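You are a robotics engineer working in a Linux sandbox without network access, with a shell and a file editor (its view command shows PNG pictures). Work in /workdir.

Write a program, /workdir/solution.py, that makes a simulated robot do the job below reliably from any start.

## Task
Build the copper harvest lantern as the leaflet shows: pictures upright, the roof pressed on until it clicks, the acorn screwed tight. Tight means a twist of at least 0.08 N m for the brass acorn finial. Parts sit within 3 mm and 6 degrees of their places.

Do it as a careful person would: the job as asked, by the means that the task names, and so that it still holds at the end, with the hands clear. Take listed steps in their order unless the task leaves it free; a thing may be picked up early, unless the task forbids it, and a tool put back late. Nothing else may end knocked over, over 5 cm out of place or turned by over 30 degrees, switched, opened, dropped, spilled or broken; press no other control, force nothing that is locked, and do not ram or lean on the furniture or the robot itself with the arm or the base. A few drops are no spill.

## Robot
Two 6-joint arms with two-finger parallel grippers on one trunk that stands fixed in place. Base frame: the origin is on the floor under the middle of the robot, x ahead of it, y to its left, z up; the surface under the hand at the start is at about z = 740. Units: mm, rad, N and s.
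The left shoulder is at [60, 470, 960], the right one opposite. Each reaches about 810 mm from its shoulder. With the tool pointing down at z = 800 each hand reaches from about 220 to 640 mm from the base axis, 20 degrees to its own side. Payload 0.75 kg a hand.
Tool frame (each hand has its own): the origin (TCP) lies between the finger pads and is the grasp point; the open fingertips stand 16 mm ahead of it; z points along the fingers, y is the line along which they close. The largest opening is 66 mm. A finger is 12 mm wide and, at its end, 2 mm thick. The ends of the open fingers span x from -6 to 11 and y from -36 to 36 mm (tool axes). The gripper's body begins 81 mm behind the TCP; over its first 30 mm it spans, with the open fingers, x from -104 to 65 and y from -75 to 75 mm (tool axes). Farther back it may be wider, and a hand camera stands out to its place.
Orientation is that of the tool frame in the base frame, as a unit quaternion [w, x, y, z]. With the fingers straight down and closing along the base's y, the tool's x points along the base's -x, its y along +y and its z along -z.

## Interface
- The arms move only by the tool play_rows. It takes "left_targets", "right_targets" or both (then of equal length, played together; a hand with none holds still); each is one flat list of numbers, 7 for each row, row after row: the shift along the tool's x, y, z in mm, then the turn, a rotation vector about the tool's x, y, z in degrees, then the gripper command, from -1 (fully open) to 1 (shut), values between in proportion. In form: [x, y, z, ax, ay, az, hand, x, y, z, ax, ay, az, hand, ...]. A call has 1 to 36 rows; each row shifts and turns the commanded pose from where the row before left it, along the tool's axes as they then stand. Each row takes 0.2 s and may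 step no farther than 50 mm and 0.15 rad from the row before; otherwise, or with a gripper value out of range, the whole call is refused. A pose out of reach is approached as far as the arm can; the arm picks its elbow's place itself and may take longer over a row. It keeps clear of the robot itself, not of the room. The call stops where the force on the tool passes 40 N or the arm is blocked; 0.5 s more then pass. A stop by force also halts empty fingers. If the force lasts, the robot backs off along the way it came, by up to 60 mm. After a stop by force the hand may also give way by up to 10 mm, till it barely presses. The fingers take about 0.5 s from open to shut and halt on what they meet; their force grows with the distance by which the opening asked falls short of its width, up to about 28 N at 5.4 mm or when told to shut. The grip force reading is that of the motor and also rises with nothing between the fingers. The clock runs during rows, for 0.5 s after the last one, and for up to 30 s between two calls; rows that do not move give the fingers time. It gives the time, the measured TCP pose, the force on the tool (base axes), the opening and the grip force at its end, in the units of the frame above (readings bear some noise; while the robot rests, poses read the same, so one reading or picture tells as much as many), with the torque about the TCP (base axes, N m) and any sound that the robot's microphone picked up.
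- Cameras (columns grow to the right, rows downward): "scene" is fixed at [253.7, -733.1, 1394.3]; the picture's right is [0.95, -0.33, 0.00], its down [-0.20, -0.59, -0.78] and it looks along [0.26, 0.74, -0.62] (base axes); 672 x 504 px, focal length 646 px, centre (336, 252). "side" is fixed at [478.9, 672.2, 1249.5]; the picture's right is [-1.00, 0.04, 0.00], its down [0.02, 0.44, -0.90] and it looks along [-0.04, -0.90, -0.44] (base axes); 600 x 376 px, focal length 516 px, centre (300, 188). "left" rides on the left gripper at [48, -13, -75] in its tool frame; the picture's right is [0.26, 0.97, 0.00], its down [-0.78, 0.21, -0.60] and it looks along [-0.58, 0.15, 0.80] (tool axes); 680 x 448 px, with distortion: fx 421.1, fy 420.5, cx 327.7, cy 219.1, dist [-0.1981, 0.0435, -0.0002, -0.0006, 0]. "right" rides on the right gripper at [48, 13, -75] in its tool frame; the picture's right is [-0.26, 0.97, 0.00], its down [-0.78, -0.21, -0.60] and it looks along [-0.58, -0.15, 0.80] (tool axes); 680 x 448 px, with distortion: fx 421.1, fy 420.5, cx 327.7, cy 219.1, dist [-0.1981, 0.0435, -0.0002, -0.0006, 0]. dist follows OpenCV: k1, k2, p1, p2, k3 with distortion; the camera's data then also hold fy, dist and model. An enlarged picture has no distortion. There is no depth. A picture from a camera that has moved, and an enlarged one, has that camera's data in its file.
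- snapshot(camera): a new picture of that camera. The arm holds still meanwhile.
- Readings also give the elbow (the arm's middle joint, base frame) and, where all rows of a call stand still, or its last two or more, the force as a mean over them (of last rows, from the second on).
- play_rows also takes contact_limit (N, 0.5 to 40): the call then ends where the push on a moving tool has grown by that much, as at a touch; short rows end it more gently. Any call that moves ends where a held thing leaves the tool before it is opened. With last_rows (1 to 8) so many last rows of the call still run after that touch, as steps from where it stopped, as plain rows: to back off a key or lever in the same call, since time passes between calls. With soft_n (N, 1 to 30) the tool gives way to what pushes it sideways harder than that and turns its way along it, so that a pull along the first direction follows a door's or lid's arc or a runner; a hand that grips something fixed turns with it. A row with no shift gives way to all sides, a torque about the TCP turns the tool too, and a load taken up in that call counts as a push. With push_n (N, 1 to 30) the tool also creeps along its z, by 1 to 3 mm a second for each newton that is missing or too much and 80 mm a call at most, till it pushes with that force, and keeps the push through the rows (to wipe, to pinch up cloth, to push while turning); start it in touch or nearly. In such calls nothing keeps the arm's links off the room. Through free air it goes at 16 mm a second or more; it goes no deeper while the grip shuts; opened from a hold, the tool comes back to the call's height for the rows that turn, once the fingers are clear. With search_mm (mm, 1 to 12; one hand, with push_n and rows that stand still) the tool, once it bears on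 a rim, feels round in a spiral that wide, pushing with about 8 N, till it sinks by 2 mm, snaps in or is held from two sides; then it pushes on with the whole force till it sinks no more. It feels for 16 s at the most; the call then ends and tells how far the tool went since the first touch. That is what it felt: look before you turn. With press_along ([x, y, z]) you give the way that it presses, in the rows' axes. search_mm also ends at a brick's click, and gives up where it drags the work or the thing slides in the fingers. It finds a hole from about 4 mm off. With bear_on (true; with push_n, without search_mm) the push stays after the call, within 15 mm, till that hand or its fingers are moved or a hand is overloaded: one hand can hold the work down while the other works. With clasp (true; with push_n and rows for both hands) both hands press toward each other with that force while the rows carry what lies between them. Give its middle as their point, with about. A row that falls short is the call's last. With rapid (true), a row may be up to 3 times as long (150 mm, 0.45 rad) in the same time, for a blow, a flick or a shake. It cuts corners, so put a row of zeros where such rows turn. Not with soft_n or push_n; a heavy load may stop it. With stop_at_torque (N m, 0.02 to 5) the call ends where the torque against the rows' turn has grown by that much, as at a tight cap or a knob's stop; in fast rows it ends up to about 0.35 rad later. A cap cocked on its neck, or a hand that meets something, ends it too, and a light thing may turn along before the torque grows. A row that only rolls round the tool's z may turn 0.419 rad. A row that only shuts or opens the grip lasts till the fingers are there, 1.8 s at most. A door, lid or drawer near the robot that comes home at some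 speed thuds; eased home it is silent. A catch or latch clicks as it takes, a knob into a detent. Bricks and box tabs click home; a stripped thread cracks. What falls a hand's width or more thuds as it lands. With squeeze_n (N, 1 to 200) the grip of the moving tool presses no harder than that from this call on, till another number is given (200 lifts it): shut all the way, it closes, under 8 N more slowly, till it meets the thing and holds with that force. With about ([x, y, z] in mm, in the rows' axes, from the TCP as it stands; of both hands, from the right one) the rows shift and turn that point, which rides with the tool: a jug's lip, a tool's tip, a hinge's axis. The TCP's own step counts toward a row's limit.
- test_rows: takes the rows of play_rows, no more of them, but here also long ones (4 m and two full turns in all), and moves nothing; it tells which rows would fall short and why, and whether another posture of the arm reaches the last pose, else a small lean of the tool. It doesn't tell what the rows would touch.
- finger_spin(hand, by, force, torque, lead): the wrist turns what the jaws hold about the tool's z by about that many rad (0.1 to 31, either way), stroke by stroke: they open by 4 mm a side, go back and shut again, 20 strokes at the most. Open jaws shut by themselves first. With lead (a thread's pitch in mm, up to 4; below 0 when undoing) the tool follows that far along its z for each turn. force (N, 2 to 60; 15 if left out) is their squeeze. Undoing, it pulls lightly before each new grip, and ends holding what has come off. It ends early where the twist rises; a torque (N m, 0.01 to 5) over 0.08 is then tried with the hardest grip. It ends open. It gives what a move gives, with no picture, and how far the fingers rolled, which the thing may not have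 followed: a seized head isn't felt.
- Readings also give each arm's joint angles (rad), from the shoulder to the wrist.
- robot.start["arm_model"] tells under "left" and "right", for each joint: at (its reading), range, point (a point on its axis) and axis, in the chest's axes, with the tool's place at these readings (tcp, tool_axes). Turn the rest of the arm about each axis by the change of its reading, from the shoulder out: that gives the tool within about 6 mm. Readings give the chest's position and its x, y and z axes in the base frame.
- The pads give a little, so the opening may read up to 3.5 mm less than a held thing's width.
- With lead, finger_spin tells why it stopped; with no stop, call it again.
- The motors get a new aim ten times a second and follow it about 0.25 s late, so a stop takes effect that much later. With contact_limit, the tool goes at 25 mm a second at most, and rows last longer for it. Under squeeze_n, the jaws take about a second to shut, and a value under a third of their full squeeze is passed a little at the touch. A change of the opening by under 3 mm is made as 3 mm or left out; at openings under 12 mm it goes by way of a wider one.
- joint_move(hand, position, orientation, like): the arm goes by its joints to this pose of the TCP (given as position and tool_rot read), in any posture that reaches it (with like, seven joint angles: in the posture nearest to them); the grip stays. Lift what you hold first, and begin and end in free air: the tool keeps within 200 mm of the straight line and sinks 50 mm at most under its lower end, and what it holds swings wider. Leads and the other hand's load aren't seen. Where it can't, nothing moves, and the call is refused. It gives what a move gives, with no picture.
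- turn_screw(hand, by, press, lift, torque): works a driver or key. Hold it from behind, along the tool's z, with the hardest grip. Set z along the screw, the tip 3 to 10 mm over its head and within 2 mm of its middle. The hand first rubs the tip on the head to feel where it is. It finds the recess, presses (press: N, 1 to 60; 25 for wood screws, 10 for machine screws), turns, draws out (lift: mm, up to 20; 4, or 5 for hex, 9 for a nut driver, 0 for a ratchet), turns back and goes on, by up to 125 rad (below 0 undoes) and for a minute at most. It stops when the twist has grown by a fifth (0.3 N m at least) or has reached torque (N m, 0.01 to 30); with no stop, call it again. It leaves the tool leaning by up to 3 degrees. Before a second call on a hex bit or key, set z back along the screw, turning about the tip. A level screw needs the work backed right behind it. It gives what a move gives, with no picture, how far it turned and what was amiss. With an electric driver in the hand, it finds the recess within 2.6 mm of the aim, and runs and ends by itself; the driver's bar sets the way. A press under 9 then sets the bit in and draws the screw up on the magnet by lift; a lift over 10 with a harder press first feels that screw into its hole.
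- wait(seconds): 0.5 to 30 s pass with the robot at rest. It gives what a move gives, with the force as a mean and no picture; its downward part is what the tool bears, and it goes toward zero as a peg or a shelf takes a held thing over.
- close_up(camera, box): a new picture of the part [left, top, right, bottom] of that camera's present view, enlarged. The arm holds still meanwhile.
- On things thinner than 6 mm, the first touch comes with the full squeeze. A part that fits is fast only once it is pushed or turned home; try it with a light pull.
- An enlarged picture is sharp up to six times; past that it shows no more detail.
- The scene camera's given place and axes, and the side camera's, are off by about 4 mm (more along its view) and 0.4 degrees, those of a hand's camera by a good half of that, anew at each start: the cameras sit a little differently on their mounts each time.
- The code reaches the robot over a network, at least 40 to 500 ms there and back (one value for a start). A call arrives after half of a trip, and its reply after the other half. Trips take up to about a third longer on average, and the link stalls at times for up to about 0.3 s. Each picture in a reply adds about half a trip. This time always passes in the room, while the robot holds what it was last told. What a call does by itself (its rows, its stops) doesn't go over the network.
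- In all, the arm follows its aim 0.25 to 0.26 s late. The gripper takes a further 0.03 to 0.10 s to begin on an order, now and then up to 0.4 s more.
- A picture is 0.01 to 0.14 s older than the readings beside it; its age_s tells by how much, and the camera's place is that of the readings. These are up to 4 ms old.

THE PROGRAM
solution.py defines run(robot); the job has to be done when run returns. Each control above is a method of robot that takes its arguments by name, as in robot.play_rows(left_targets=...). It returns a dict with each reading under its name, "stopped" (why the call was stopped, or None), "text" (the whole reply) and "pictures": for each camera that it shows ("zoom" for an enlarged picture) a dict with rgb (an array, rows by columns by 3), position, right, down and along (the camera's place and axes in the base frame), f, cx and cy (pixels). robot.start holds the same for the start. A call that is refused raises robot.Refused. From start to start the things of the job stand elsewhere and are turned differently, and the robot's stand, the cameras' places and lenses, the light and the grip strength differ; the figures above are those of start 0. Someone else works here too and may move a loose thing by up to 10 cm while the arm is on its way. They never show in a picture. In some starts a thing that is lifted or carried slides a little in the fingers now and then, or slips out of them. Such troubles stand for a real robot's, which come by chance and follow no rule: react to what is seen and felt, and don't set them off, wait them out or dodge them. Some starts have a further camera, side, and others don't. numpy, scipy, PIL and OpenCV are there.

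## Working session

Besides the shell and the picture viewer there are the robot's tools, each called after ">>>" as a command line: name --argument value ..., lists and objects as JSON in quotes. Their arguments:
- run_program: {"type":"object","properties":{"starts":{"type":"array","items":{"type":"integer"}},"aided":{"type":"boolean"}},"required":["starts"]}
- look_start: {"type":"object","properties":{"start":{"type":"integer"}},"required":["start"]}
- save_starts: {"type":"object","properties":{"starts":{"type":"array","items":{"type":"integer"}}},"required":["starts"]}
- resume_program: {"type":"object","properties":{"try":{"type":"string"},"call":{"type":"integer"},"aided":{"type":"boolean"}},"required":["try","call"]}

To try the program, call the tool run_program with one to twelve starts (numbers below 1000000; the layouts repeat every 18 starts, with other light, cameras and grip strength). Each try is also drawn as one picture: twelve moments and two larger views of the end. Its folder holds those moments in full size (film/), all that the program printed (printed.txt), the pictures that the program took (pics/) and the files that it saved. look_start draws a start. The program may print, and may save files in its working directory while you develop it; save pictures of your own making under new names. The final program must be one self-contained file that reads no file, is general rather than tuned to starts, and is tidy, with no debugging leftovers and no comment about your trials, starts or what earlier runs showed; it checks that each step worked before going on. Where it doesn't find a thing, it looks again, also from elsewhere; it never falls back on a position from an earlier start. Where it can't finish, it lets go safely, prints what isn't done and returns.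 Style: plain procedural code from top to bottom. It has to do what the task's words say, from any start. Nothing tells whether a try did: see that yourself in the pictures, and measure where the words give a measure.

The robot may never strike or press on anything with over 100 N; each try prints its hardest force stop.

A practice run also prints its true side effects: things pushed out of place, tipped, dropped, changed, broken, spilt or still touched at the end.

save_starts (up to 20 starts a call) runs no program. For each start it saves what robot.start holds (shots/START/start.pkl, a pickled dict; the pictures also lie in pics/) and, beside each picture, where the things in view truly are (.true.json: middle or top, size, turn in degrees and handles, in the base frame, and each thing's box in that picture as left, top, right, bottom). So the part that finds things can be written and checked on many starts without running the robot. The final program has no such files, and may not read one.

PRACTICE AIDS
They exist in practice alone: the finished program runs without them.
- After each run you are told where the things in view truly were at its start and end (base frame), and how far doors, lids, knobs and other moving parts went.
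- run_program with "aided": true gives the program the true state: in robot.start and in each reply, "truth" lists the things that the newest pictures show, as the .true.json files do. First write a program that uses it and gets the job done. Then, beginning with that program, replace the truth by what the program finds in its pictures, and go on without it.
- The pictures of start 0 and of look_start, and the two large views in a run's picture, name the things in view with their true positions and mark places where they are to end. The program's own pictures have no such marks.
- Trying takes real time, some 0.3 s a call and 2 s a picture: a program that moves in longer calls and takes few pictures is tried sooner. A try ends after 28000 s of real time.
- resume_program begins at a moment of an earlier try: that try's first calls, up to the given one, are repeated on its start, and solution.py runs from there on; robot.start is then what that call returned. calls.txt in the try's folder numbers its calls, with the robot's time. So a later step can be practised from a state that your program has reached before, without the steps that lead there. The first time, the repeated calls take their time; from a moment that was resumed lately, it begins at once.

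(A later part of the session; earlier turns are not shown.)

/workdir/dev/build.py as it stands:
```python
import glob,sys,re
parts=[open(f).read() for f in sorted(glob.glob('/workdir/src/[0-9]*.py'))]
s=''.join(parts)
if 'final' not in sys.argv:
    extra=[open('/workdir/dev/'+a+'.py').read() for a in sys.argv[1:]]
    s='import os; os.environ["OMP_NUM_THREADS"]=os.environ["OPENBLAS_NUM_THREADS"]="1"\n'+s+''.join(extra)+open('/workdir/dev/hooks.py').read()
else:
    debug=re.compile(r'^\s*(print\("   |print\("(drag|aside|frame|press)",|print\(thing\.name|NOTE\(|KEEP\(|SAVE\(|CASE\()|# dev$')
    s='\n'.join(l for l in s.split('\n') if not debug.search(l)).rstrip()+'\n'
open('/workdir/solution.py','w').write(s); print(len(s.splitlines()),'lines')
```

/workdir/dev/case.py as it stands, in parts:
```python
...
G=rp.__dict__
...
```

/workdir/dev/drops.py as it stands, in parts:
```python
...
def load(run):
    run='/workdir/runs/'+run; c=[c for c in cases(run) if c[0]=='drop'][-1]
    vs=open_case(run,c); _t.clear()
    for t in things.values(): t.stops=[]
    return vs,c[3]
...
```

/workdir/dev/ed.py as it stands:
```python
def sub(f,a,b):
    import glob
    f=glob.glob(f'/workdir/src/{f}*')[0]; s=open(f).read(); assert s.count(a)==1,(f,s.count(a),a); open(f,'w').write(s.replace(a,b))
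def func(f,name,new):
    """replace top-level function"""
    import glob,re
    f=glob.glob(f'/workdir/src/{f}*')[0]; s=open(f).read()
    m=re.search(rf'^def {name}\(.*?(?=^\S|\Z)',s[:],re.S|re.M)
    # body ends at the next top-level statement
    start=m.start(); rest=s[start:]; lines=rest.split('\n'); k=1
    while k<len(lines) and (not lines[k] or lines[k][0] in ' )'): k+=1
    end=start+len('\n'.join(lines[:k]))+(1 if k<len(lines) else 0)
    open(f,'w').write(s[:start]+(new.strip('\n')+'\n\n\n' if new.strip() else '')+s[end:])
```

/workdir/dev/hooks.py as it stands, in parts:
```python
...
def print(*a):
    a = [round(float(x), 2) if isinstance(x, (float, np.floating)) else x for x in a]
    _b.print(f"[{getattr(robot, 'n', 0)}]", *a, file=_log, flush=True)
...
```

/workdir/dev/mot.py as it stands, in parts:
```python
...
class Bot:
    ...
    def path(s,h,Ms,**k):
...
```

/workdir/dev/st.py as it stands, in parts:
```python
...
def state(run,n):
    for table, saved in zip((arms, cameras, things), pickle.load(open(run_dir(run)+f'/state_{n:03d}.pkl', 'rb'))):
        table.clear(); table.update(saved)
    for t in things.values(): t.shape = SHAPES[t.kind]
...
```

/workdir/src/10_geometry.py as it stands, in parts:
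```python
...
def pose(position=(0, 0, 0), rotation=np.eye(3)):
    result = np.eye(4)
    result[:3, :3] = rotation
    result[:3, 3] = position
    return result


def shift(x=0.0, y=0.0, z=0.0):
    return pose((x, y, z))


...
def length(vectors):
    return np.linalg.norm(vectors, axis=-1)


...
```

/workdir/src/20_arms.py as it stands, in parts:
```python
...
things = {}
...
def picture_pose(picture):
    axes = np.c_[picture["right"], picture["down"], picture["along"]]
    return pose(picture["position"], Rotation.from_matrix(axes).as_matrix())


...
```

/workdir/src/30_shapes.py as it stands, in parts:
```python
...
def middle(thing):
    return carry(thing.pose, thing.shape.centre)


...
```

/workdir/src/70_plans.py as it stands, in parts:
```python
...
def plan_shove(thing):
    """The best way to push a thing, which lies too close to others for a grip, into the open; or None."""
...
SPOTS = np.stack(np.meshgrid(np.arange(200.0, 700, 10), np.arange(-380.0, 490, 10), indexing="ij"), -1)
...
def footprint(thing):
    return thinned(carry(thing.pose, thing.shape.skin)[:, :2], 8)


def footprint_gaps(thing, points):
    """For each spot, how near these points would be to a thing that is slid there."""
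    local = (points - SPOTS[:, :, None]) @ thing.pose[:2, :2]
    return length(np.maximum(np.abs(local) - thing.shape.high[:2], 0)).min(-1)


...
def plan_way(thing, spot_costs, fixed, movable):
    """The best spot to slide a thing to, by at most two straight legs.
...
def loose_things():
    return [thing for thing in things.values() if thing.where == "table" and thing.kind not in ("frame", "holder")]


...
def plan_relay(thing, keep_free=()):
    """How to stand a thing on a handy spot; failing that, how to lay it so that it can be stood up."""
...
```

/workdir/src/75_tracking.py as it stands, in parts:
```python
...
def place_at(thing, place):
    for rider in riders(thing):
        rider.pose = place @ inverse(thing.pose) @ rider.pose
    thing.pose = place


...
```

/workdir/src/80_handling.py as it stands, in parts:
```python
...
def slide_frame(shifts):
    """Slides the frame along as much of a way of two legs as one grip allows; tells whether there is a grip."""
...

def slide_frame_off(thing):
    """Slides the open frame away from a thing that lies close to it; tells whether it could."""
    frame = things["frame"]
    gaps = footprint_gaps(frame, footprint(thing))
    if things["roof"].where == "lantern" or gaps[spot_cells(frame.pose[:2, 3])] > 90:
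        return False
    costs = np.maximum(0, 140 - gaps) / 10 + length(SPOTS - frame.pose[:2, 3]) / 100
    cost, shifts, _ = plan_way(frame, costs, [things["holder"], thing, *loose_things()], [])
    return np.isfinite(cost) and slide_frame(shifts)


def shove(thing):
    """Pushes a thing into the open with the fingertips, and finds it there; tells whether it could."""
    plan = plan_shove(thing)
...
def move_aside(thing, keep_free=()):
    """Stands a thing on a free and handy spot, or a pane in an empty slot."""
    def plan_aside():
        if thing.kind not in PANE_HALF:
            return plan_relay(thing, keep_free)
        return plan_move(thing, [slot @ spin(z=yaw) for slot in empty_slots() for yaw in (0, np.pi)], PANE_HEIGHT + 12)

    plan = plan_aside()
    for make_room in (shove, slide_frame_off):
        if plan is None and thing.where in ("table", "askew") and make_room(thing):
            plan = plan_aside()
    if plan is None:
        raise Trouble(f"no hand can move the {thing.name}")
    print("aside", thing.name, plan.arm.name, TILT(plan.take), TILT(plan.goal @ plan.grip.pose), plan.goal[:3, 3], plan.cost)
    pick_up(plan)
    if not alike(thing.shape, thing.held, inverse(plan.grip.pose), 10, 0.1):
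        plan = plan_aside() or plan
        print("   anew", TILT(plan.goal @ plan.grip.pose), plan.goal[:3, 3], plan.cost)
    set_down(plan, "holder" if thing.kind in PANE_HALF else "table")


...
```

```bash
cd /workdir && (timeout 550 python3 dev/sym.py 0 8 noise > /tmp/s1.txt 2>&1 &  timeout 550 python3 dev/sym.py "[27,28,29,30,31,181,185,190]" noise > /tmp/s2.txt 2>&1; wait); cat /tmp/s1.txt /tmp/s2.txt | cut -c1-200; python3 dev/build.py keep x_seed x_slip
```

```text
0 0 ok   27s [289. -24.] aside 2 
1 1 ok   28s [284. -25.] aside 2 
2 2 ok   39s [257. -22.] aside 3 
3 3 ok   25s [275. -32.] aside 2 
4 4 ok   35s [297. -23.] aside 3 
5 5 ok   30s [277. -22.] aside 3 
6 6 ok   26s [294. -23.] aside 3 
7 7 ok   25s [283. -13.] aside 2 
8 8 ok   22s [276. -24.] aside 3 
27 9 ok   50s [269. -81.] aside 4  lower_to<set_in<set_pane_in:frame
28 10 ok   68s [279. -28.] aside 5 
29 11 ok   57s [281. -38.] aside 4 
30 12 ok   24s [288. 197.] aside 1 
31 13 ok   35s [292. -36.] aside 4 
181 1 ok   30s [285.  -7.] aside 2 
185 5 ok   32s [287. -16.] aside 3 
190 10 ok   36s [313. -30.] aside 3 
2586 lines
```

```bash
cd /workdir && python3 dev/build.py keep x_seed x_slip && grep -c "slide_frame_off" solution.py && python3 -c "import ast;ast.parse(open('solution.py').read())" && ls runs | tail -8
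```

```text
2586 lines
2
038_start5
038_start6
039_start105
039_start108
039_start114
039_start14
039_start2
039_start8
```

>>> run_program --starts '[114]'

```text
start 114: the program ran to its end; ended at 2293 s after 1206 calls; force stops 0; side effects: none; picture: runs/040_start114/film.png
truly, at the start (base frame, mm): copper lantern frame middle [501.0, 47.0, 804.0], turned -84.0 degrees; slim flameless candle middle [566.0, -207.0, 787.0], turned 51.0 degrees; red berry ring middle [495.0, 190.0, 746.0], turned -21.0 degrees; wide pumpkin pane middle [457.0, -183.0, 803.0], turned -77.0 degrees; wide pumpkin pane middle [383.0, -200.0, 803.0], turned -77.0 degrees; narrow leaf pane middle [420.0, -192.0, 803.0], turned -77.0 degrees; narrow leaf pane middle [346.0, -209.0, 803.0], turned -77.0 degrees; copper lantern roof middle [360.0, 67.0, 772.0], turned 82.0 degrees; brass acorn finial middle [430.0, -75.0, 752.0], turned -124.0 degrees; pane holder middle [403.0, -196.0, 752.0], turned -77.0 degrees
truly, at the end (base frame, mm): copper lantern frame middle [277.0, -30.0, 804.0], turned -88.0 degrees; slim flameless candle middle [277.0, -30.0, 803.0], turned 101.0 degrees; red berry ring middle [277.0, -30.0, 768.0], turned -175.0 degrees; wide pumpkin pane middle [241.0, -31.0, 811.0], turned 92.0 degrees; wide pumpkin pane middle [313.0, -30.0, 811.0], turned 92.0 degrees; narrow leaf pane middle [279.0, -78.0, 811.0], turned 2.0 degrees; narrow leaf pane middle [276.0, 17.0, 811.0], turned 2.0 degrees; copper lantern roof middle [277.0, -30.0, 894.0], turned 91.0 degrees; brass acorn finial middle [277.0, -30.0, 936.0], turned -164.0 degrees
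```

```bash
cd /workdir && grep -n "DROP\|Trouble\|find again\|Giving\|Not done\|built\|aside\|shove\|drag\|frame " runs/040_start114/log.txt | grep -v "table:" | cut -c1-200
```

```text
1:[32] STEP 0 bring the frame near
3:[34] frame right [-0. -0.  0.] inf 7.21 [array([-143.55,  -28.12,    0.  ]), array([-223.55,  -78.12,    0.  ])] ['roof']
4:[34] aside roof left 0 0 [320. 220. 740.] 8.96
11:[68] frame right [-0. -0.  0.] inf 2.88 [array([-143.55,  -28.12,    0.  ]), array([-223.55,  -78.12,    0.  ])] []
12:[68] drag frame left [[-144.0, -28.0, 0.0], [-224.0, -78.0, 0.0]] 0.86
13:[72]    look frame [ 0.14 -0.09 -0.1  -0.   -0.04 -0.06] 0.97 0.78 3 0.78 1.01
14:[79]    look frame [ 0.03 -0.14  0.03 -0.03 -0.02  0.02] 0.96 0.77 3 0.76 1.00
16:[94]    look frame [ 1.39 -1.02  0.24 -0.    0.01  1.5 ] 0.84 0.77 3 0.52 2.17 | 0.77 1.00
17:[94] frame right [-0. -0.  0.] 1.03 1.04 [array([0., 0., 0.]), array([-10.11,  -2.4 ,   0.  ])] []
24:[114] DROP candle [ 340.36 -106.05  983.68] frame [290.11 -27.6 ]
25:[118] Trouble: staged slip.
28:[155]    find again candle 0.79 [ 326.15 -119.34  760.07] table
29:[155] drag frame left [[0.0, 0.0, 0.0], [-10.0, 108.0, 0.0]] 0.6
30:[159]    look frame [ 0.02  0.55 -0.09  0.02 -0.05 -0.04] 0.85 0.76 3 0.76 1.00
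31:[165]    look frame [ 0.07  0.27  0.   -0.   -0.02  0.  ] 0.89 0.78 3 0.78 1.00
33:[179]    look frame [-0.73 -0.41 -0.03 -0.01  0.03  0.06] 0.87 0.77 3 0.77 1.03
34:[179] Trouble: no hand can move the candle.
36:[184] frame right [-0. -0.  0.] inf 3.0 [array([0., 0., 0.]), array([   2.9 , -104.63,    0.  ])] []
37:[184] drag frame right [[0.0, 0.0, 0.0], [3.0, -105.0, 0.0]] 0.72
38:[189]    look frame [-0.47  0.11  0.25  0.02  0.06  0.  ] 0.88 0.79 3 0.79 1.00
39:[194]    look frame [-0.15 -0.06 -0.03  0.01  0.02  0.  ] 0.89 0.79 3 0.79 1.00
41:[209]    look frame [ 0.05  0.28  0.16 -0.01  0.02  0.17] 0.93 0.82 3 0.82 1.00
42:[209] frame right [-0. -0.  0.] 2.31 2.33 [array([0., 0., 0.]), array([ 3.02, -1.62,  0.  ])] []
43:[209] aside candle right 20 20 [ 419.32 -414.77  760.  ] 12.07
50:[237] aside candle right 40 50 [ 470. -380.  740.] 6.67
79:[344] DROP ring [324.02  74.04 965.28] frame [276.97 -28.41]
80:[348] Trouble: staged slip.
83:[385]    find again ring 0.89 [323.6   72.7  739.85] table
84:[385] aside ring left 20 20 [530. 190. 740.] 6.4
206:[788] aside acorn right 0 0 [ 568.5  -334.72  754.3 ] 5.99
213:[829] aside acorn right 50 47 [ 500. -350.  740.] 8.87
224:[883] DROP acorn [ 360.99 -118.08  965.91] frame [277.02 -28.05]
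225:[887] Trouble: staged slip.
228:[922]    find again acorn 0.86 [ 361.   -116.7   740.16] table
229:[922] aside acorn right 20 20 [ 410. -380.  740.] 4.05
257:[1206]    find again frame 0.73 [278.35 -32.19 740.37] table
260:[1206] The lantern is built.
```

View /workdir/runs/040_start114/film.png

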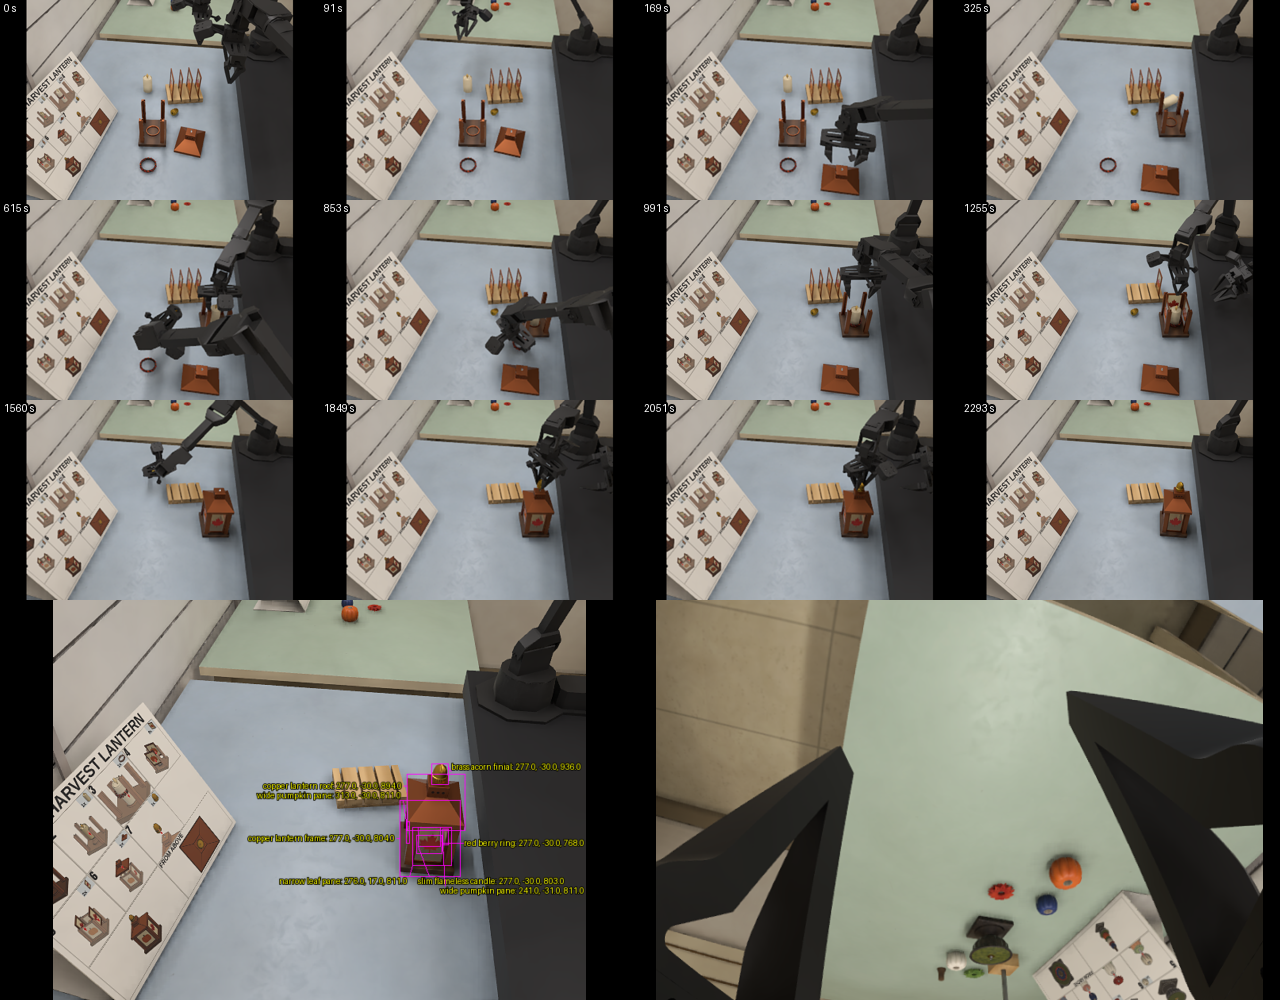

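```bash
cd /workdir && python3 - <<'E'
import sys; sys.path.insert(0,'dev')
from ed import *
func('80','slide_frame_off','''
def slide_frame_off(thing):
    """Slides the open frame away from a thing if that lets a hand get at it; tells whether it did."""
    frame, here = things["frame"], things["frame"].pose
    costs = np.maximum(0, 140 - footprint_gaps(frame, footprint(thing))) / 10 + length(SPOTS - here[:2, 3]) / 100
    cost, shifts, _ = plan_way(frame, costs, [things["holder"], thing, *loose_things()], [])
    if things["roof"].where == "lantern" or np.isinf(cost) or length(shifts[-1]) < 20:
        return False
    place_at(frame, pose(shifts[-1]) @ here)
    helps = plan_relay(thing) or plan_shove(thing)
    place_at(frame, here)
    return bool(helps) and slide_frame(shifts)
''')
sub('80','for make_room in (shove, slide_frame_off):','for make_room in (shove, slide_frame_off, shove):')
E
sed -n 1,40p dev/case.py; grep -n "class Record\|Record =\|import" src/10_geometry.py; sed -n 25,36p runs/039_start114/log.txt | cut -c1-200; tail -3 runs/039_start114/cases.txt
```

```text
"""python3 dev/case.py RUN [n...] re-measures saved cases with the present src"""
import sys; sys.path.insert(0,'/workdir/dev')
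import rp; from st import *
G=rp.__dict__
G.update(DEG=np.array([1,1,1,57.3,57.3,57.3]),CASE=lambda *a:None,KEEP=lambda v:None,NOTE=lambda s:_n.append(s),NOTES=lambda:(' | '.join(_n),_n.clear())[0])
_n=[]
def P(*a): print(*[round(float(x),2) if isinstance(x,(float,np.floating)) else x for x in a])
G['print']=P
def cases(run): return [eval(l) for l in open(run_dir(run)+'/cases.txt')]
_t={}
def open_case(run,c):
    if run not in _t: _t[run]=load_tape(run)
    state(run,c[1]); views=[]
    for n in c[2]:
        name,kw,reply=_t[run][n]; views.append(make_view(kw['camera'],list(decode(reply)['pictures'].values())[0]))
    return views
def redo(run,c,show=False):
    views=open_case(run,c); t=time.time(); print(c[1],end=' ')
    try:
        if c[0]=='load': measure_load(arms[c[3][0]],views,things.get(c[3][1]))
        else:
            th=things[c[3][1]]; b=th.pose; locate(views,th); P('look',th.name,between(b,th.pose)*G['DEG'],agreement(views,[th]),support(views,th),G['NOTES']())
    except Trouble as e: print('TROUBLE',e)
    return views
if __name__=='__main__':
    want=[int(a) for a in sys.argv[2:]]; ims=[]
    for c in cases(sys.argv[1]):
        if not want or c[1] in want:
            vs=redo(sys.argv[1],c)
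            if want: ims+=[draw(v) for v in vs]
    if ims: montage(ims)
7:from contextlib import suppress
8:from itertools import product
9:from types import SimpleNamespace as Record
11:import cv2
12:import numpy as np
13:from scipy import ndimage
14:from scipy.spatial import ConvexHull
15:from scipy.spatial.transform import Rotation
[113] Trouble: staged slip.
[120]    table: frame 276 0.94 | roof 315 0.98 | holde 291 0.79 | ring 166 0.93 | acorn 56 0.80
[150]    seated candle [ 1.94  3.94 -0.42 -0.03 -0.51 -0.03] 0.2 0.08 0.13 1.33 | 0.16 1.77 | 0.21 0.94
[150]    find again candle 0.73 [ 301.58 -102.74  760.09] table
[150]    shove candle right 20 [  6.21 -23.18   0.  ] 10.64
[154]    look candle [-0.03 -0.07  1.26  0.05 -0.01 -0.  ] 0.66 0.77 3 0.32 5.06 | 0.73 1.03 | 0.29 2.07 | 0.39 3.75 | 0.74 0.99 | 0.72 1.17 | 0.77 1.01
[160]    look candle [-0.12 -0.09  0.02 -0.03  0.01  0.  ] 0.68 0.79 3 0.79 1.00
[171]    table: frame 300 0.94 | roof 314 0.98 | holde 285 0.80 | ring 166 0.95 | acorn 71 0.90
[200]    seated candle [ 0.27  0.99  4.29  0.41 -0.54 -0.03] 0.16 0.05 0.14 1.50 | 0.17 1.32 | 0.19 1.26 | 0.21 0.65
[200]    find again candle 0.8 [ 309.9  -109.21  760.07] table
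[200] Trouble: no hand can move the candle.
[205]    table: frame 301 0.93 | roof 314 0.98 | holde 278 0.80 | candl 107 0.59 | ring 165 0.95 | acorn 71 0.89
('look', 100, [99, 100], ('right', 'candle'))
('look', 154, [152, 153, 154], ('right', 'candle'))
('look', 160, [158, 159, 160], ('right', 'candle'))
```

```bash
cd /workdir && cat > dev/off1.py <<'E'
import sys; sys.path.insert(0,'/workdir/dev')
from case import *
G['TILT']=tilt
state('039_start114',160)
G['START']=pickle.load(open('/workdir/shots/6/start.pkl','rb'))
def f_view(name):
    p=G['START']['pictures'][name]; return Record(pose=picture_pose(p),focal=np.array([p['f']]*2),centre=np.array([p['cx'],p['cy']]),size=np.array(p['rgb'].shape[1::-1]))
G['present_view']=f_view
G['slide_frame']=lambda s:(print('would slide',np.round(s)),True)[1]
c=things['candle']; p0=c.pose
for label,d in (('before shove',(0,0)),('after shove',(8.3,-6.5))):
    c.pose=shift(*d)@p0; t=time.time()
    print(label,middle(c).round(),'relay',plan_relay(c) is not None,'frame off',slide_frame_off(c),f'{time.time()-t:.0f}s')
E
python3 dev/off1.py
```

```text
would slide [[  0.   0.   0.]
 [100. 124.   0.]]
before shove [ 273. -142.  760.] relay False frame off True 2s
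would slide [[  0.   0.   0.]
 [130. 104.   0.]]
after shove [ 281. -149.  760.] relay False frame off True 3s
```

```bash
cd /workdir && python3 dev/build.py final && python3 dev/lint.py; cat dev/lint.py | head -30; cat src/10_geometry.py src/20_arms.py
```

```text
2460 lines
unused top: []
meet_robot shadows {'robot'}
attrs never read: []
1001 121 place = pose(centres[k]) @ spin(z=np.arctan2(y, x)) @ spin(y=np.arctan2(np.hypot(x, y), z)) @ pose(-shape.centre)
import ast,sys,builtins,collections
src=open('/workdir/solution.py').read(); t=ast.parse(src)
top=set()
for n in t.body:
    if isinstance(n,(ast.FunctionDef,ast.ClassDef)): top.add(n.name)
    elif isinstance(n,(ast.Import,ast.ImportFrom)): top|={(a.asname or a.name) for a in n.names}
    elif isinstance(n,ast.Assign): top|={x.id for tg in n.targets for x in ast.walk(tg) if isinstance(x,ast.Name)}
loads=collections.Counter(x.id for x in ast.walk(t) if isinstance(x,ast.Name) and isinstance(x.ctx,ast.Load))
print('unused top:',[k for k in top if not loads[k] and k!='run'])
for f in [n for n in t.body if isinstance(n,ast.FunctionDef)]:
    st={x.id for x in ast.walk(f) if isinstance(x,ast.Name) and isinstance(x.ctx,ast.Store)}
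    st|={a.arg for x in ast.walk(f) if isinstance(x,ast.arguments) for a in x.args+x.kwonlyargs+[y for y in (x.vararg,x.kwarg) if y]}
    st|={x.name for x in ast.walk(f) if isinstance(x,ast.FunctionDef) and x is not f}|{x.name for x in ast.walk(f) if isinstance(x,ast.ExceptHandler) and x.name}
    ld={x.id for x in ast.walk(f) if isinstance(x,ast.Name) and isinstance(x.ctx,ast.Load)}
    if st-ld-{'_'}: print(f.name,'unused',st-ld-{'_'})
    if st&top: print(f.name,'shadows',st&top)
    und=ld-st-top-set(dir(builtins))
    if und: print(f.name,'UNDEFINED',und)
at=collections.Counter(x.attr for x in ast.walk(t) if isinstance(x,ast.Attribute) and isinstance(x.ctx,ast.Load))
sa={x.attr for x in ast.walk(t) if isinstance(x,ast.Attribute) and isinstance(x.ctx,ast.Store)}|{k.arg for x in ast.walk(t) if isinstance(x,ast.Call) and getattr(x.func,'id','')=='Record' for k in x.keywords if k.arg}
print('attrs never read:',[a for a in sa if not at[a]])
for i,l in enumerate(src.split('\n'),1):
    if len(l)>120: print(i,len(l),l.strip())
"""Builds the copper harvest lantern: candle, berry ring, four panes, roof and acorn.

The program finds the parts by fitting their shapes to the edges in its pictures, calibrates both
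arms against those parts, and then sets each part in place while the other hand's camera watches.
Lengths are in mm and angles in rad. A pose is a 4 x 4 matrix in the base frame.
"""
from contextlib import suppress
from itertools import product
from types import SimpleNamespace as Record

import cv2
import numpy as np
from scipy import ndimage
from scipy.spatial import ConvexHull
from scipy.spatial.transform import Rotation

TABLE = 740.0
SIGNS = (1, -1)


class Trouble(Exception):
    """A step did not work out as planned."""


# ---------------------------------------------------------------- poses

def pose(position=(0, 0, 0), rotation=np.eye(3)):
    result = np.eye(4)
    result[:3, :3] = rotation
    result[:3, 3] = position
    return result


def shift(x=0.0, y=0.0, z=0.0):
    return pose((x, y, z))


def motion(vector):
    """The pose for three shifts and a rotation vector."""
    return pose(vector[:3], cv2.Rodrigues(np.array(vector[3:], float))[0])


def spin(x=0.0, y=0.0, z=0.0):
    return motion((0, 0, 0, x, y, z))


def inverse(a):
    return pose(-a[:3, 3] @ a[:3, :3], a[:3, :3].T)


def between(a, b):
    """The shifts and the rotation vector that lead from a to b, in the axes of a."""
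    step = inverse(a) @ b
    return np.r_[step[:3, 3], Rotation.from_matrix(step[:3, :3]).as_rotvec()]


def carry(a, points):
    return points @ a[:3, :3].T + a[:3, 3]


def length(vectors):
    return np.linalg.norm(vectors, axis=-1)


def dot(a, b):
    return (a * b).sum(-1)


def unit(vectors):
    return vectors / (length(vectors)[..., None] + 1e-12)


def heading(a):
    return np.arctan2(a[1, 0], a[0, 0])


def on_table(x, y, yaw=0.0):
    return shift(x, y, TABLE) @ spin(z=yaw)


def slopes(function, at):
    """The Jacobian of a vector function."""
    here = function(at)
    return np.array([(function(at + 1e-5 * e) - here) / 1e-5 for e in np.eye(len(at))]).T


def unknown(*sigma):
    """Numbers to be estimated, each expected within its sigma of zero."""
    return Record(sigma=np.hstack(sigma).astype(float), value=np.zeros(len(np.hstack(sigma))))


# ---------------------------------------------------------------- arms

UPPER_ARM, FOREARM, HAND, BEND = 305.85, 300.0, 199.75, 0.19595
LOWEST = np.array([-1.6, -1.3, 0.46, -2.6, 0.2, -2.98])
HIGHEST = np.array([1.9, 1.19, 2.9, 2.6, 2.15, 2.98])
EASE = np.array([0.2, 0.25, 0.55, 0.8, 0.3, 0.6])
FRICTION = np.array([5.0, 14.0, 8.0, 3.5, 2.5, 4.5]) / 1000
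JOINTS = [0, 1, 3, 4, 5, 6]
WIDEST = 66.0
HAND_TO_TOOL = spin(y=np.pi / 2)

robot = None
arms = {}
cameras = {}
things = {}
sounds = []
setbacks = []
chance = np.random.default_rng(0)


def links(arm, q):
    """The elbow, the wrist and the tool's pose at these joint readings."""
    upper = spin(z=arm.side * q[0]) @ spin(y=q[1] + BEND)
    elbow = arm.shoulder + UPPER_ARM * upper[:3, 2]
    lower = upper @ spin(y=q[2] - BEND - np.pi / 2)
    wrist = elbow + FOREARM * lower[:3, 0]
    tool = lower @ spin(x=arm.side * q[3]) @ spin(y=q[4]) @ spin(x=arm.side * q[5]) @ HAND_TO_TOOL
    tool[:3, 3] = wrist + HAND * tool[:3, 2]
    return elbow, wrist, tool


def read_joints(arm, tools):
    """The joint readings at which the robot would report a tool pose, or each of a stack of them."""
    x_axis, y_axis, z_axis, position = (tools[..., :3, k] for k in range(4))
    wrist = position - HAND * z_axis - arm.shoulder
    span = np.clip(length(wrist), 20, UPPER_ARM + FOREARM - 0.01)
    turn = np.arctan2(wrist[..., 1], wrist[..., 0])
    lean = (np.arctan2(length(wrist[..., :2]), wrist[..., 2])
            - np.arccos((UPPER_ARM ** 2 + span ** 2 - FOREARM ** 2) / (2 * UPPER_ARM * span)))
    fold = np.pi - np.arccos((UPPER_ARM ** 2 + FOREARM ** 2 - span ** 2) / (2 * UPPER_ARM * FOREARM))
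    ahead = np.stack([np.cos(turn) * np.sin(lean + fold), np.sin(turn) * np.sin(lean + fold), np.cos(lean + fold)], -1)
    aside = np.stack([-np.sin(turn), np.cos(turn), 0 * turn], -1)
    return np.stack([arm.side * turn, lean - BEND, fold + BEND,
                     arm.side * np.arctan2(dot(aside, z_axis), dot(np.cross(aside, ahead), z_axis)),
                     np.arccos(np.clip(dot(ahead, z_axis), -1, 1)),
                     arm.side * np.arctan2(dot(ahead, y_axis), -dot(ahead, x_axis))], -1)


def stand_error(arm, error):
    return pose(arm.shoulder) @ motion(error[:6]) @ pose(-arm.shoulder)


def tool_pose(arm, q=None, error=None):
    """Where the tool truly is, given the calibrated errors of the stand and the joints."""
    error = arm.error.value if error is None else error
    return stand_error(arm, error) @ links(arm, (arm.q if q is None else q) + error[6:12])[2]


def joints_for(arm, tools):
    """The joint readings at which the tool truly has each of these poses."""
    error = arm.error.value
    return read_joints(arm, inverse(stand_error(arm, error)) @ tools) - error[6:12]


def strain(q):
    """How awkward each posture is: 0 at ease, a few near a limit, infinite out of reach."""
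    room = np.minimum(q - LOWEST, HIGHEST - q)
    return np.where(room.min(-1) < 0, np.inf, (np.maximum(0, 1 - room / EASE) ** 2).sum(-1) * 3)


def take_readings(reply):
    """Notes each arm's state. The joint angles are sharpened with the finer position readings."""
    for name, arm in arms.items():
        def places(q):
            elbow, _, tool = links(arm, q)
            return np.r_[elbow, tool[:3, 3]]
        q = np.array(reply[name + "_joint angles"])[JOINTS]
        slope = slopes(places, q)
        miss = np.r_[reply[name + "_elbow"], reply[name + "_position"]] - places(q)
        arm.q = q + np.linalg.solve(slope.T @ slope + (0.1 / 0.0012) ** 2 * np.eye(6), slope.T @ miss)
        arm.opening = reply[name + "_gripper_width"]
        arm.torque = np.array(reply[name + "_torque"])
        arm.force = np.array(reply[name + "_contact_force"])  # dev
        if arm.load is not None:
            arm.load.pose = tool_pose(arm) @ arm.load.held
    sounds.extend(remark for remark in reply["text"].splitlines() if remark.startswith("heard"))
    return reply


def sag(arm, q):
    """How far each joint's command has to lie from the angle at which it is to rest."""
    elbow = UPPER_ARM * np.sin(q[1] + BEND)
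    forearm = FOREARM * np.sin(q[1] + q[2])
    return arm.bias + np.array([0, -1.8e-5 * (3 * elbow + 2 * forearm), -3.3e-5 * forearm, 0, 0, 0])


def lose_aim(arm):
    """The robot has set its command to where the tool was measured, which is only known roughly."""
    arm.aim, arm.adrift = links(arm, arm.q)[2], True


def regain_aim(arm):
    """Gives the present place as an absolute command, so that rows count from a known pose."""
    x, y, z, w = Rotation.from_matrix(arm.aim[:3, :3]).as_quat().tolist()
    try:
        take_readings(robot.joint_move(hand=arm.name, position=arm.aim[:3, 3].tolist(), orientation=[w, x, y, z],
                                       like=np.insert(arm.q, 2, 0).tolist()))
        arm.adrift = False
    except robot.Refused:
        pass


def play(arm, aims, **options):
    """Commands these tool poses, a row each."""
    rows = []
    for aim in aims:
        step = between(arm.aim, aim)
        parts = int(max(length(step[:3]) / 49, length(step[3:]) / 0.148)) + 1
        for part in range(parts, 0, -1):
            step = between(arm.aim, aim) / part
            rows.append([*step[:3], *np.degrees(step[3:]), 1 - 2 * arm.asked / WIDEST])
            arm.aim = arm.aim @ motion(step)
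    for first in range(0, len(rows), 36):
        targets = {arm.name + "_targets": np.ravel(rows[first:first + 36]).tolist()}
        reply = take_readings(robot.play_rows(**targets, **options))
        if reply["stopped"]:
            lose_aim(arm)
            break
    return reply


def follow(arm, path, free=True, **options):
    """Goes through these joint readings, leading each joint by its friction and its sag.

    At the end the lead is taken off, so that the joints stay put. In free air, what is left of
    the way improves the estimates of friction and sag.
    """
    aims, way, last = [], np.zeros(6), arm.q
    for q in path:
        moving = np.abs(q - last) > 0.0007
        way, last = np.where(moving, np.sign(q - last), way), np.where(moving, q, last)
        aims.append(links(arm, q + sag(arm, q) + way * arm.friction)[2])
    goal = path[-1]
    reply = play(arm, aims + [aims[-1], links(arm, goal + sag(arm, goal))[2]], **options)
    if free and not reply["stopped"]:
        miss = np.clip(goal - arm.q, -0.02, 0.02) * np.abs(way)
        arm.bias += 0.35 * miss
        arm.friction = np.clip(arm.friction + 0.1 * miss * way, 0.5 * FRICTION, 2 * FRICTION)
    return reply


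def shares(size):
    """The shares of a move of so many rows that are done after each row; it ends gently."""
    rows = int(np.ceil(size))
    return np.r_[np.arange(1, rows), rows - 0.35, rows] / rows if size > 0.3 else np.ones(1)


def swing(arm, a, b, pace):
    """Joint readings along the straight way in joint space, at most pace mm apart."""
    tools = [links(arm, a + (b - a) * t)[2] for t in np.linspace(0, 1, 5)]
    steps = np.array([between(p, q) for p, q in zip(tools, tools[1:])])
    size = 4 * max(length(steps[:, :3]).max(), 330 * length(steps[:, 3:]).max()) / pace
    return [a + (b - a) * t for t in shares(size)]


def line(arm, a, b, pace):
    """Joint readings along the straight way between two tool poses, or None if out of reach."""
    step = between(a, b)
    size = max(length(step[:3]), 330 * length(step[3:])) / pace
    path = joints_for(arm, np.array([a @ motion(step * t) for t in shares(size)]))
    if np.isinf(strain(path)).any() or np.abs(np.diff(path, axis=0)).max(initial=0) > 0.6:
        return None
    return list(path)


def slide(arm, goal, pace=20, **options):
    path = line(arm, tool_pose(arm), goal, pace)
    if path is None:
        raise Trouble(f"the {arm.name} hand cannot reach that far")
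    return follow(arm, path, **options)


def settle(arm, goal, within=0.6, ahead=0.0):
    """Corrects the tool until its point this far ahead of the TCP is within so many mm."""
    for _ in range(6):
        miss = between(goal @ shift(z=ahead), tool_pose(arm) @ shift(z=ahead))
        miss_in_room = goal[:3, :3] @ miss[:3]
        if max(length(miss_in_room[:2]), abs(miss_in_room[2]) / 2.5, 45 * length(miss[3:])) < within:
            break
        slide(arm, goal)


def ease_off(arm):
    """Commands the present posture, so that the hand neither pushes nor springs away."""
    return follow(arm, [arm.q], free=False)


def roll(arm, angle, pace=0.145):
    """Turns the tool about its own axis and leaves the other joints alone."""
    return play(arm, [arm.aim @ spin(z=angle * share) for share in shares(abs(angle) / pace)])


def set_jaws(arm, opening, **options):
    arm.asked = float(np.clip(opening, 0, WIDEST))
    return play(arm, [arm.aim] * 2, **options)


def pause(seconds=0.5):
    return take_readings(robot.wait(seconds=seconds))


def picture_pose(picture):
    axes = np.c_[picture["right"], picture["down"], picture["along"]]
    return pose(picture["position"], Rotation.from_matrix(axes).as_matrix())


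def meet_robot(the_robot):
    """Sets up the records of the arms and the cameras from the start readings."""
    global robot
    robot = the_robot
    for table in (arms, cameras, things, sounds):
        table.clear()
    for name, side in (("left", -1), ("right", 1)):
        error = unknown([6] * 3, [0.006] * 3, [0.015, 0.008, 0.008], [0.05] * 3, [3] * 3, [0.004] * 3)
        arms[name] = Record(name=name, side=side, shoulder=np.array([60.0, -470.0 * side, 960.0]), error=error,
                            bias=np.zeros(6), friction=FRICTION.copy(), asked=WIDEST, load=None, table=None)
    take_readings(robot.start)
    for name, picture in robot.start["pictures"].items():
        if name in arms:
            arm = cameras[name] = arms[name]
            tool = links(arm, np.array(robot.start["arm_model"][name]["at"])[JOINTS])[2]
            arm.mount = pose((47.8, 12.8 * arm.side, -75), (inverse(tool) @ picture_pose(picture))[:3, :3])
            arm.offset = pose(picture["position"] - (tool @ arm.mount)[:3, 3])
            lose_aim(arm)
        else:
            cameras[name] = Record(name=name, error=unknown([6, 6, 10], [0.008] * 3), table=None,
                                   eye=np.array(picture["position"]))
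    arms["left"].other, arms["right"].other = arms["right"], arms["left"]
```

```bash
cd /workdir && cat src/50_clearance.py src/60_survey.py; grep -n "stopped\|force" runs/034_start101/calls.txt | head -5; cat runs/034_start101/printed.txt | head
```

```text
# ---------------------------------------------------------------- keeping clear

PLATFORM_FRONT, PLATFORM_TOP, LEAFLET_FOOT = 187.0, 838.0, 685.0
RAISED = np.array([0, -0.3, 1.75, 0, 1.7, 0])
PACE, CLEAR = 42, 22.0


def hull_points(sections, spacing):
    """Points on the skin of a body, given its cross-sections as z, x from, x to, y from, y to."""
    points = []
    for a, b in zip(np.array(sections, float), np.array(sections[1:], float)):
        for t in np.linspace(0, 1, int(abs(b[0] - a[0]) / spacing) + 2):
            z, *box = a + (b - a) * t
            xs, ys = (np.linspace(low, high, int((high - low) / spacing) + 2) for low, high in (box[:2], box[2:]))
            points += [(x, y, z) for x in xs for y in ys if t in (0, 1) or x in xs[[0, -1]] or y in ys[[0, -1]]]
    return np.array(points)


FINGER = hull_points([(16, -3, 9, 0, 3), (0, -7, 14, 0, 8), (-24, -14, 20, 1, 15),
                      (-48, -28, 28, 4, 26), (-75, -30, 30, 4, 29)], 7)
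HAND_BODY = np.vstack([hull_points([(-75, -30, 30, -78, 78), (-105, -30, 30, -78, 78)], 11),
                       hull_points([(-70, 40, 64, -25, 25), (-100, 30, 64, -25, 25)], 11),
                       hull_points([(-90, -104, -45, -28, 28), (-140, -104, -30, -28, 28)], 14),
                       hull_points([(-105, -35, 45, -45, 45), (-240, -40, 40, -45, 45)], 22)])
HAND_BALLS = np.array([(0, 0, -160, 50), (0, 45, -90, 42), (0, -45, -90, 42), (-75, 0, -112, 45), (50, 0, -84, 28)])


def hand_points(opening):
    finger = FINGER + (0, opening / 2, 0)
    return np.vstack([finger, finger * (1, -1, 1), HAND_BODY])


def arm_balls(arm, q, opening=WIDEST):
    """Balls that cover the arm: their centres and radii."""
    elbow, wrist, _ = links(arm, q)
    chain = [arm.shoulder - (0, 0, 120), arm.shoulder, elbow, wrist]
    hand = np.vstack([HAND_BALLS] + [(2, side * (opening / 2 + out), z, radius) for side in SIGNS
                                     for out, z, radius in ((3, 5, 12), (8, -20, 19), (15, -50, 28))])
    centres = [np.linspace(a, b, 7) for a, b in zip(chain, chain[1:])] + [carry(tool_pose(arm, q), hand[:, :3])]
    return np.vstack(centres), np.r_[[42] * 21, hand[:, 3]]


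def blocked(balls, eye, points):
    """Which lines of sight from the eye to the points pass through one of the balls."""
    centres, radii = balls[0] - eye, balls[1]
    along = np.clip(unit(points - eye) @ centres.T, 0, length(points - eye)[:, None])
    return (length(unit(points - eye)[:, None] * along[..., None] - centres) < radii).any(1)


def behind_platform(eye, points):
    """Which lines of sight from the eye to the points meet the robot's platform."""
    share = (PLATFORM_FRONT - eye[0]) / (points[:, 0] - eye[0])
    return (eye[0] < PLATFORM_FRONT) & (eye[2] + share * (points[:, 2] - eye[2]) < PLATFORM_TOP)


def distance_to(others, points):
    """The least distance of the points from these things, up to AURA."""
    least = AURA
    for other in others:
        shape = other.shape
        near = points[length(points - middle(other)) < shape.radius + least]
        cells = np.rint((carry(inverse(other.pose), near) - shape.corner) / VOXEL).astype(int)
        cells = cells[((cells >= 0) & (cells < shape.field.shape)).all(1)]
        least = shape.field[tuple(cells.T)].min(initial=least)
    return least


def distance_to_furniture(points):
    """The least distance of the points from the robot's platform and from the leaning leaflet."""
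    x, _, z = points.T
    return min(np.maximum(x - PLATFORM_FRONT, z - PLATFORM_TOP).min(), (LEAFLET_FOOT + 0.45 * (z - TABLE) - x).min())


def standing():
    return [thing for thing in things.values() if thing.where != "hand"]


def hand_clearance(tool, opening, others):
    points = carry(tool, hand_points(opening))
    return min(distance_to(others, points), distance_to_furniture(points), points[:, 2].min() - TABLE + 4)


def arm_gap(arm, q, other_q):
    ours, our_radii = arm_balls(arm, q, arm.asked)
    theirs, their_radii = arm_balls(arm.other, other_q, arm.other.asked)
    return (length(ours[:, None] - theirs) - our_radii[:, None] - their_radii).min()


def clearance(arm, q):
    """How far the arm, with what it holds, keeps from everything in this posture."""
    tool = tool_pose(arm, q)
    others = [thing for thing in things.values() if thing is not arm.load]
    least = min(hand_clearance(tool, max(arm.asked, arm.opening), others), arm_gap(arm, q, arm.other.q))
    if arm.load is not None:
        points = carry(tool @ arm.load.held, arm.load.shape.skin)
        least = min(least, distance_to(others, points), distance_to_furniture(points), points[:, 2].min() - TABLE)
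    return least


def raised(q, share):
    """The posture with the arm drawn up by a share of the way, and the wrist following."""
    step = share * (RAISED - q) * (0, 1, 1, 0, 0, 0)
    step[4] = -step.sum()
    return np.clip(q + step, LOWEST, HIGHEST)


def route(arm, goal):
    """Joint readings along a clear way to the goal, or None."""
    start, halfway = arm.q, (arm.q + goal) / 2
    ends = [(tool_pose(arm, q)[:3, 3], min(CLEAR, clearance(arm, q) - 1.5)) for q in (start, goal)]

    def clear(a, b):
        for q in swing(arm, a, b, 22):
            place = tool_pose(arm, q)[:3, 3]
            if clearance(arm, q) < min([CLEAR] + [room + 0.12 * length(place - end) for end, room in ends]):
                return False
        return True

    def lifted(q, step):
        return np.clip(joints_for(arm, pose(step) @ tool_pose(arm, q)), LOWEST, HIGHEST)

    ways = [[]] + [[raised(halfway, share)] for share in (0.25, 0.5)]
    for a, b in ((0.15, 0.15), (0.4, 0.15), (0.15, 0.4), (0.5, 0.5), (1, 1)):
        ways.append([raised(start, a), raised(goal, b)])
    for _ in range(60):
        leave, arrive = (lifted(q, chance.normal((0, 0, 90), 35)) for q in (start, goal))
        ways.append([leave, *(raised(q + chance.normal(0, 0.15, 6), chance.random()) for q in (leave, arrive)), arrive])
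    for way in ways:
        legs = list(zip([start] + way, way + [goal]))
        if all(clear(a, b) for a, b in legs):
            return [q for a, b in legs for q in swing(arm, a, b, PACE)]
    return None


def travel(arm, goal):
    """Takes the arm to a posture by a clear way, after moving the other arm off if need be."""
    if arm.adrift:
        regain_aim(arm)
    path = route(arm, goal) if arm_gap(arm, goal, arm.other.q) > 15 else None
    if path is None and not at_rest(arm.other) and arm.other.load is None:
        go_to_rest(arm.other)
        path = route(arm, goal)
    if path is None:
        raise Trouble(f"the {arm.name} arm finds no clear way")
    expect_free(follow(arm, path))


def has_lost(arm):
    return arm.load is not None and arm.opening < max(1.5, arm.load.width - 4)


def expect_free(reply):
    if reply["stopped"]:
        raise Trouble(f"a move was stopped: {reply['stopped']}")
    for arm in arms.values():
        if has_lost(arm):
            raise Trouble(f"the {arm.load.name} has left the fingers")


def at_rest(arm):
    return np.abs(arm.q - arm.rest).max() < 0.1


def go_to_rest(arm):
    if not at_rest(arm):
        path = route(arm, arm.rest)
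        if path is None:
            raise Trouble(f"the {arm.name} arm finds no clear way back")
        expect_free(follow(arm, path))


def choose_rest(arm):
    """The posture, out of the way, in which the arm hides the least from the fixed cameras."""
    def hiding(q):
        return sum((3 if name == "scene" else 1) * blocked(arm_balls(arm, q), camera.eye, area).sum()
                   for name, camera in cameras.items() if name not in arms)

    area = np.array(list(product(range(230, 660, 60), range(-350, 480, 60), (TABLE, TABLE + 130))))
    choices = product((-1.0, -1.5, -0.5), ((-0.3, 1.75), (-0.9, 1.9)))
    return min((np.r_[turn, lean, fold, 0, 1.7, 0] for turn, (lean, fold) in choices), key=hiding)


# ---------------------------------------------------------------- survey and calibration

SURVEY = np.array([[1.38, 1.0, 0.53, -1.1, 2.01, -1.78], [1.1, -0.56, 2.29, -0.71, 0.83, -1.06],
                   [0.05, -0.13, 2.26, 1.01, 1.28, -0.33], [0.09, 0.71, 1.11, 1.01, 2.09, -0.07],
                   [1.29, 0.8, 0.7, -0.3, 1.61, 1.77], [0.06, 0.69, 1.04, 0.88, 1.43, 2.45]])
TURNS = (0.0, -0.3, -0.85, 0.25)
PARTS = ("frame", "roof", "candle", "ring", "acorn")
LANDMARKS = (("frame", "frame", 0.7), ("holder", "loaded holder", 0.52), ("roof", "roof", 0.8))
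IN_SLOT = ([6, 0.6, 0.4], [0.05, 0.004, 0.015])
IN_SEAT = ([3, 3, 2], [0.01, 0.01, 0.05])
ASKEW = ([6] * 3, [0.25] * 3)


def fixed_cameras():
    return [name for name in cameras if name not in arms]


def line_up(view):
    """Turns and shifts the view of an uncalibrated camera onto the things known so far."""
    points, normals = (np.vstack(parts) for parts in zip(*[outer_edges(view, thing) for thing in things.values()]))
    if len(points) < 40:
        return False
    spots, trials = pixels(view, points) - view.centre, []
    span, roll_span = (27, 3) if view.camera.name in arms else (8, 0)
    shifts = 3 * np.array(list(product(range(-span, span + 1), repeat=2)))
    for turn in np.radians(3 * np.arange(-roll_span, roll_span + 1)):
        seen = sample(view.cooling, shifts[:, None] + spots @ spin(z=turn)[:2, :2] + view.centre)
        score = (seen * normals).sum((1, 2))
        across, down = shifts[score.argmax()] / view.focal
        trials.append((score.max(), between(np.eye(4), spin(z=turn) @ spin(down, -across))))
    view.play = unknown([12] * 3, [0.1] * 3)
    view.play.value = max(trials, key=lambda trial: trial[0])[1]
    view.pose = camera_pose(view) @ motion(view.play.value)
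    fit([view], [], list(things.values()), (12, 8, 5, 3, 3))
    return agreement([view], things.values()) > 0.45


def loosen_resting(thing):
    if thing.where == "holder":
        return loosen(thing, IN_SLOT, thing.pose)
    return loosen(thing, {"lantern": IN_SEAT, "askew": ASKEW}.get(thing.where, ON_TABLE))


def find_panes(views):
    """Tells which slot of the holder has which kind of pane, and how each pane stands in it."""
    slots = {f"slot {k}": things["holder"].pose @ shift(0, y, SLOT_FLOOR) for k, y in enumerate(SLOTS)}
    things.update({name: new_thing(name, "narrow", place, "holder") for name, place in slots.items()})
    trials = [{kind: try_places(new_thing(name, kind, place), [place], views, IN_SLOT, place) for kind in PANE_HALF}
              for name, place in slots.items()]
    trials.sort(key=lambda trial: trial["narrow"][0] - trial["wide"][0])
    for name in slots:
        del things[name]
    for trial, (kind, order) in zip(trials, product(PANE_HALF, ("first", "second"))):
        name = f"{order} {kind} pane"
        things[name] = new_thing(name, kind, trial[kind][1], "holder")


def calibrate(views, reaches):
    loose = [loosen_resting(thing) for thing in things.values()]
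    for reach in reaches:
        matches = match_all(views, loose, reach)
        for _ in range(2):
            adjust(matches, loose, calibrating=True)


def find_holder(views):
    """Finds the holder together with its panes."""
    if find("holder", "loaded holder", views, 0.45):
        things["holder"] = new_thing("holder", "holder", things["holder"].pose)
        find_panes(views)


def first_calibration(views):
    """Lines each view up with the large things, which show best, and calibrates roughly on them."""
    lined_up = []
    for view in views:
        if things and not line_up(view):
            continue
        if view.camera.name not in arms and len(things) < 2:
            for name, kind, least in LANDMARKS:
                if name not in things:
                    find(name, kind, [view], least)
        if things:
            lined_up.append(view)
    loose = [loosen(thing) for thing in things.values()]
    for slack in (20, 10, 4, 2, 1) if things else ():
        matches = match_all(lined_up, loose, 3)
        for view in lined_up:
            view.play.sigma = slack * np.hstack(VIEW_PLAY)
        for _ in range(2):
            adjust(matches, loose, calibrating=True)


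def settle_survey(views):
    first_calibration(views)
    for view in views:
        view.play, view.pose = unknown(*VIEW_PLAY), camera_pose(view)
    calibrate(views, (8, 5, 3))
    things.pop("holder", None)
    find_holder(views)
    for kind in PARTS:
        if kind not in things or agreement(best_views(things[kind], views), [things[kind]]) < GOOD:
            things.pop(kind, None)
            find(kind, kind, views)
    calibrate(views, (2.5, 1.5, 1.2))


def look_around(turn=0.0):
    """Pictures of the table from the fixed cameras and, from many sides, from the free hands."""
    free = [arm for arm in arms.values() if arm.load is None]
    for arm in free:
        go_to_rest(arm)
    views = [snapshot(name) for name in fixed_cameras()]
    for arm in free:
        for q in SURVEY + (turn, 0, 0, 0, 0, 0):
            path = route(arm, q) if clearance(arm, q) > CLEAR else None
            if path:
                expect_free(follow(arm, path))
                views.append(snapshot(arm.name))
        go_to_rest(arm)
    return views


def survey():
    """Finds all the things and calibrates the arms on them."""
    for arm in arms.values():
        arm.rest = choose_rest(arm)
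    for arm in arms.values():
        high = np.r_[arm.q[0], RAISED[1:]]
        expect_free(follow(arm, swing(arm, arm.q, high, PACE) + swing(arm, high, arm.rest, PACE)))
        regain_aim(arm)
    views = []
    for turn in TURNS:
        views = views[-14:] + look_around(turn)
        settle_survey(views)
        missing = [kind for kind in (*PARTS, "holder") if kind not in things]
        if not missing:
            things["holder"].home = things["holder"].pose
            learn_colours(views)
            return
        things.clear()
    raise Trouble(f"not found: {', '.join(missing)}")


Trouble: the acorn is not where it was.
The lantern is built.
```

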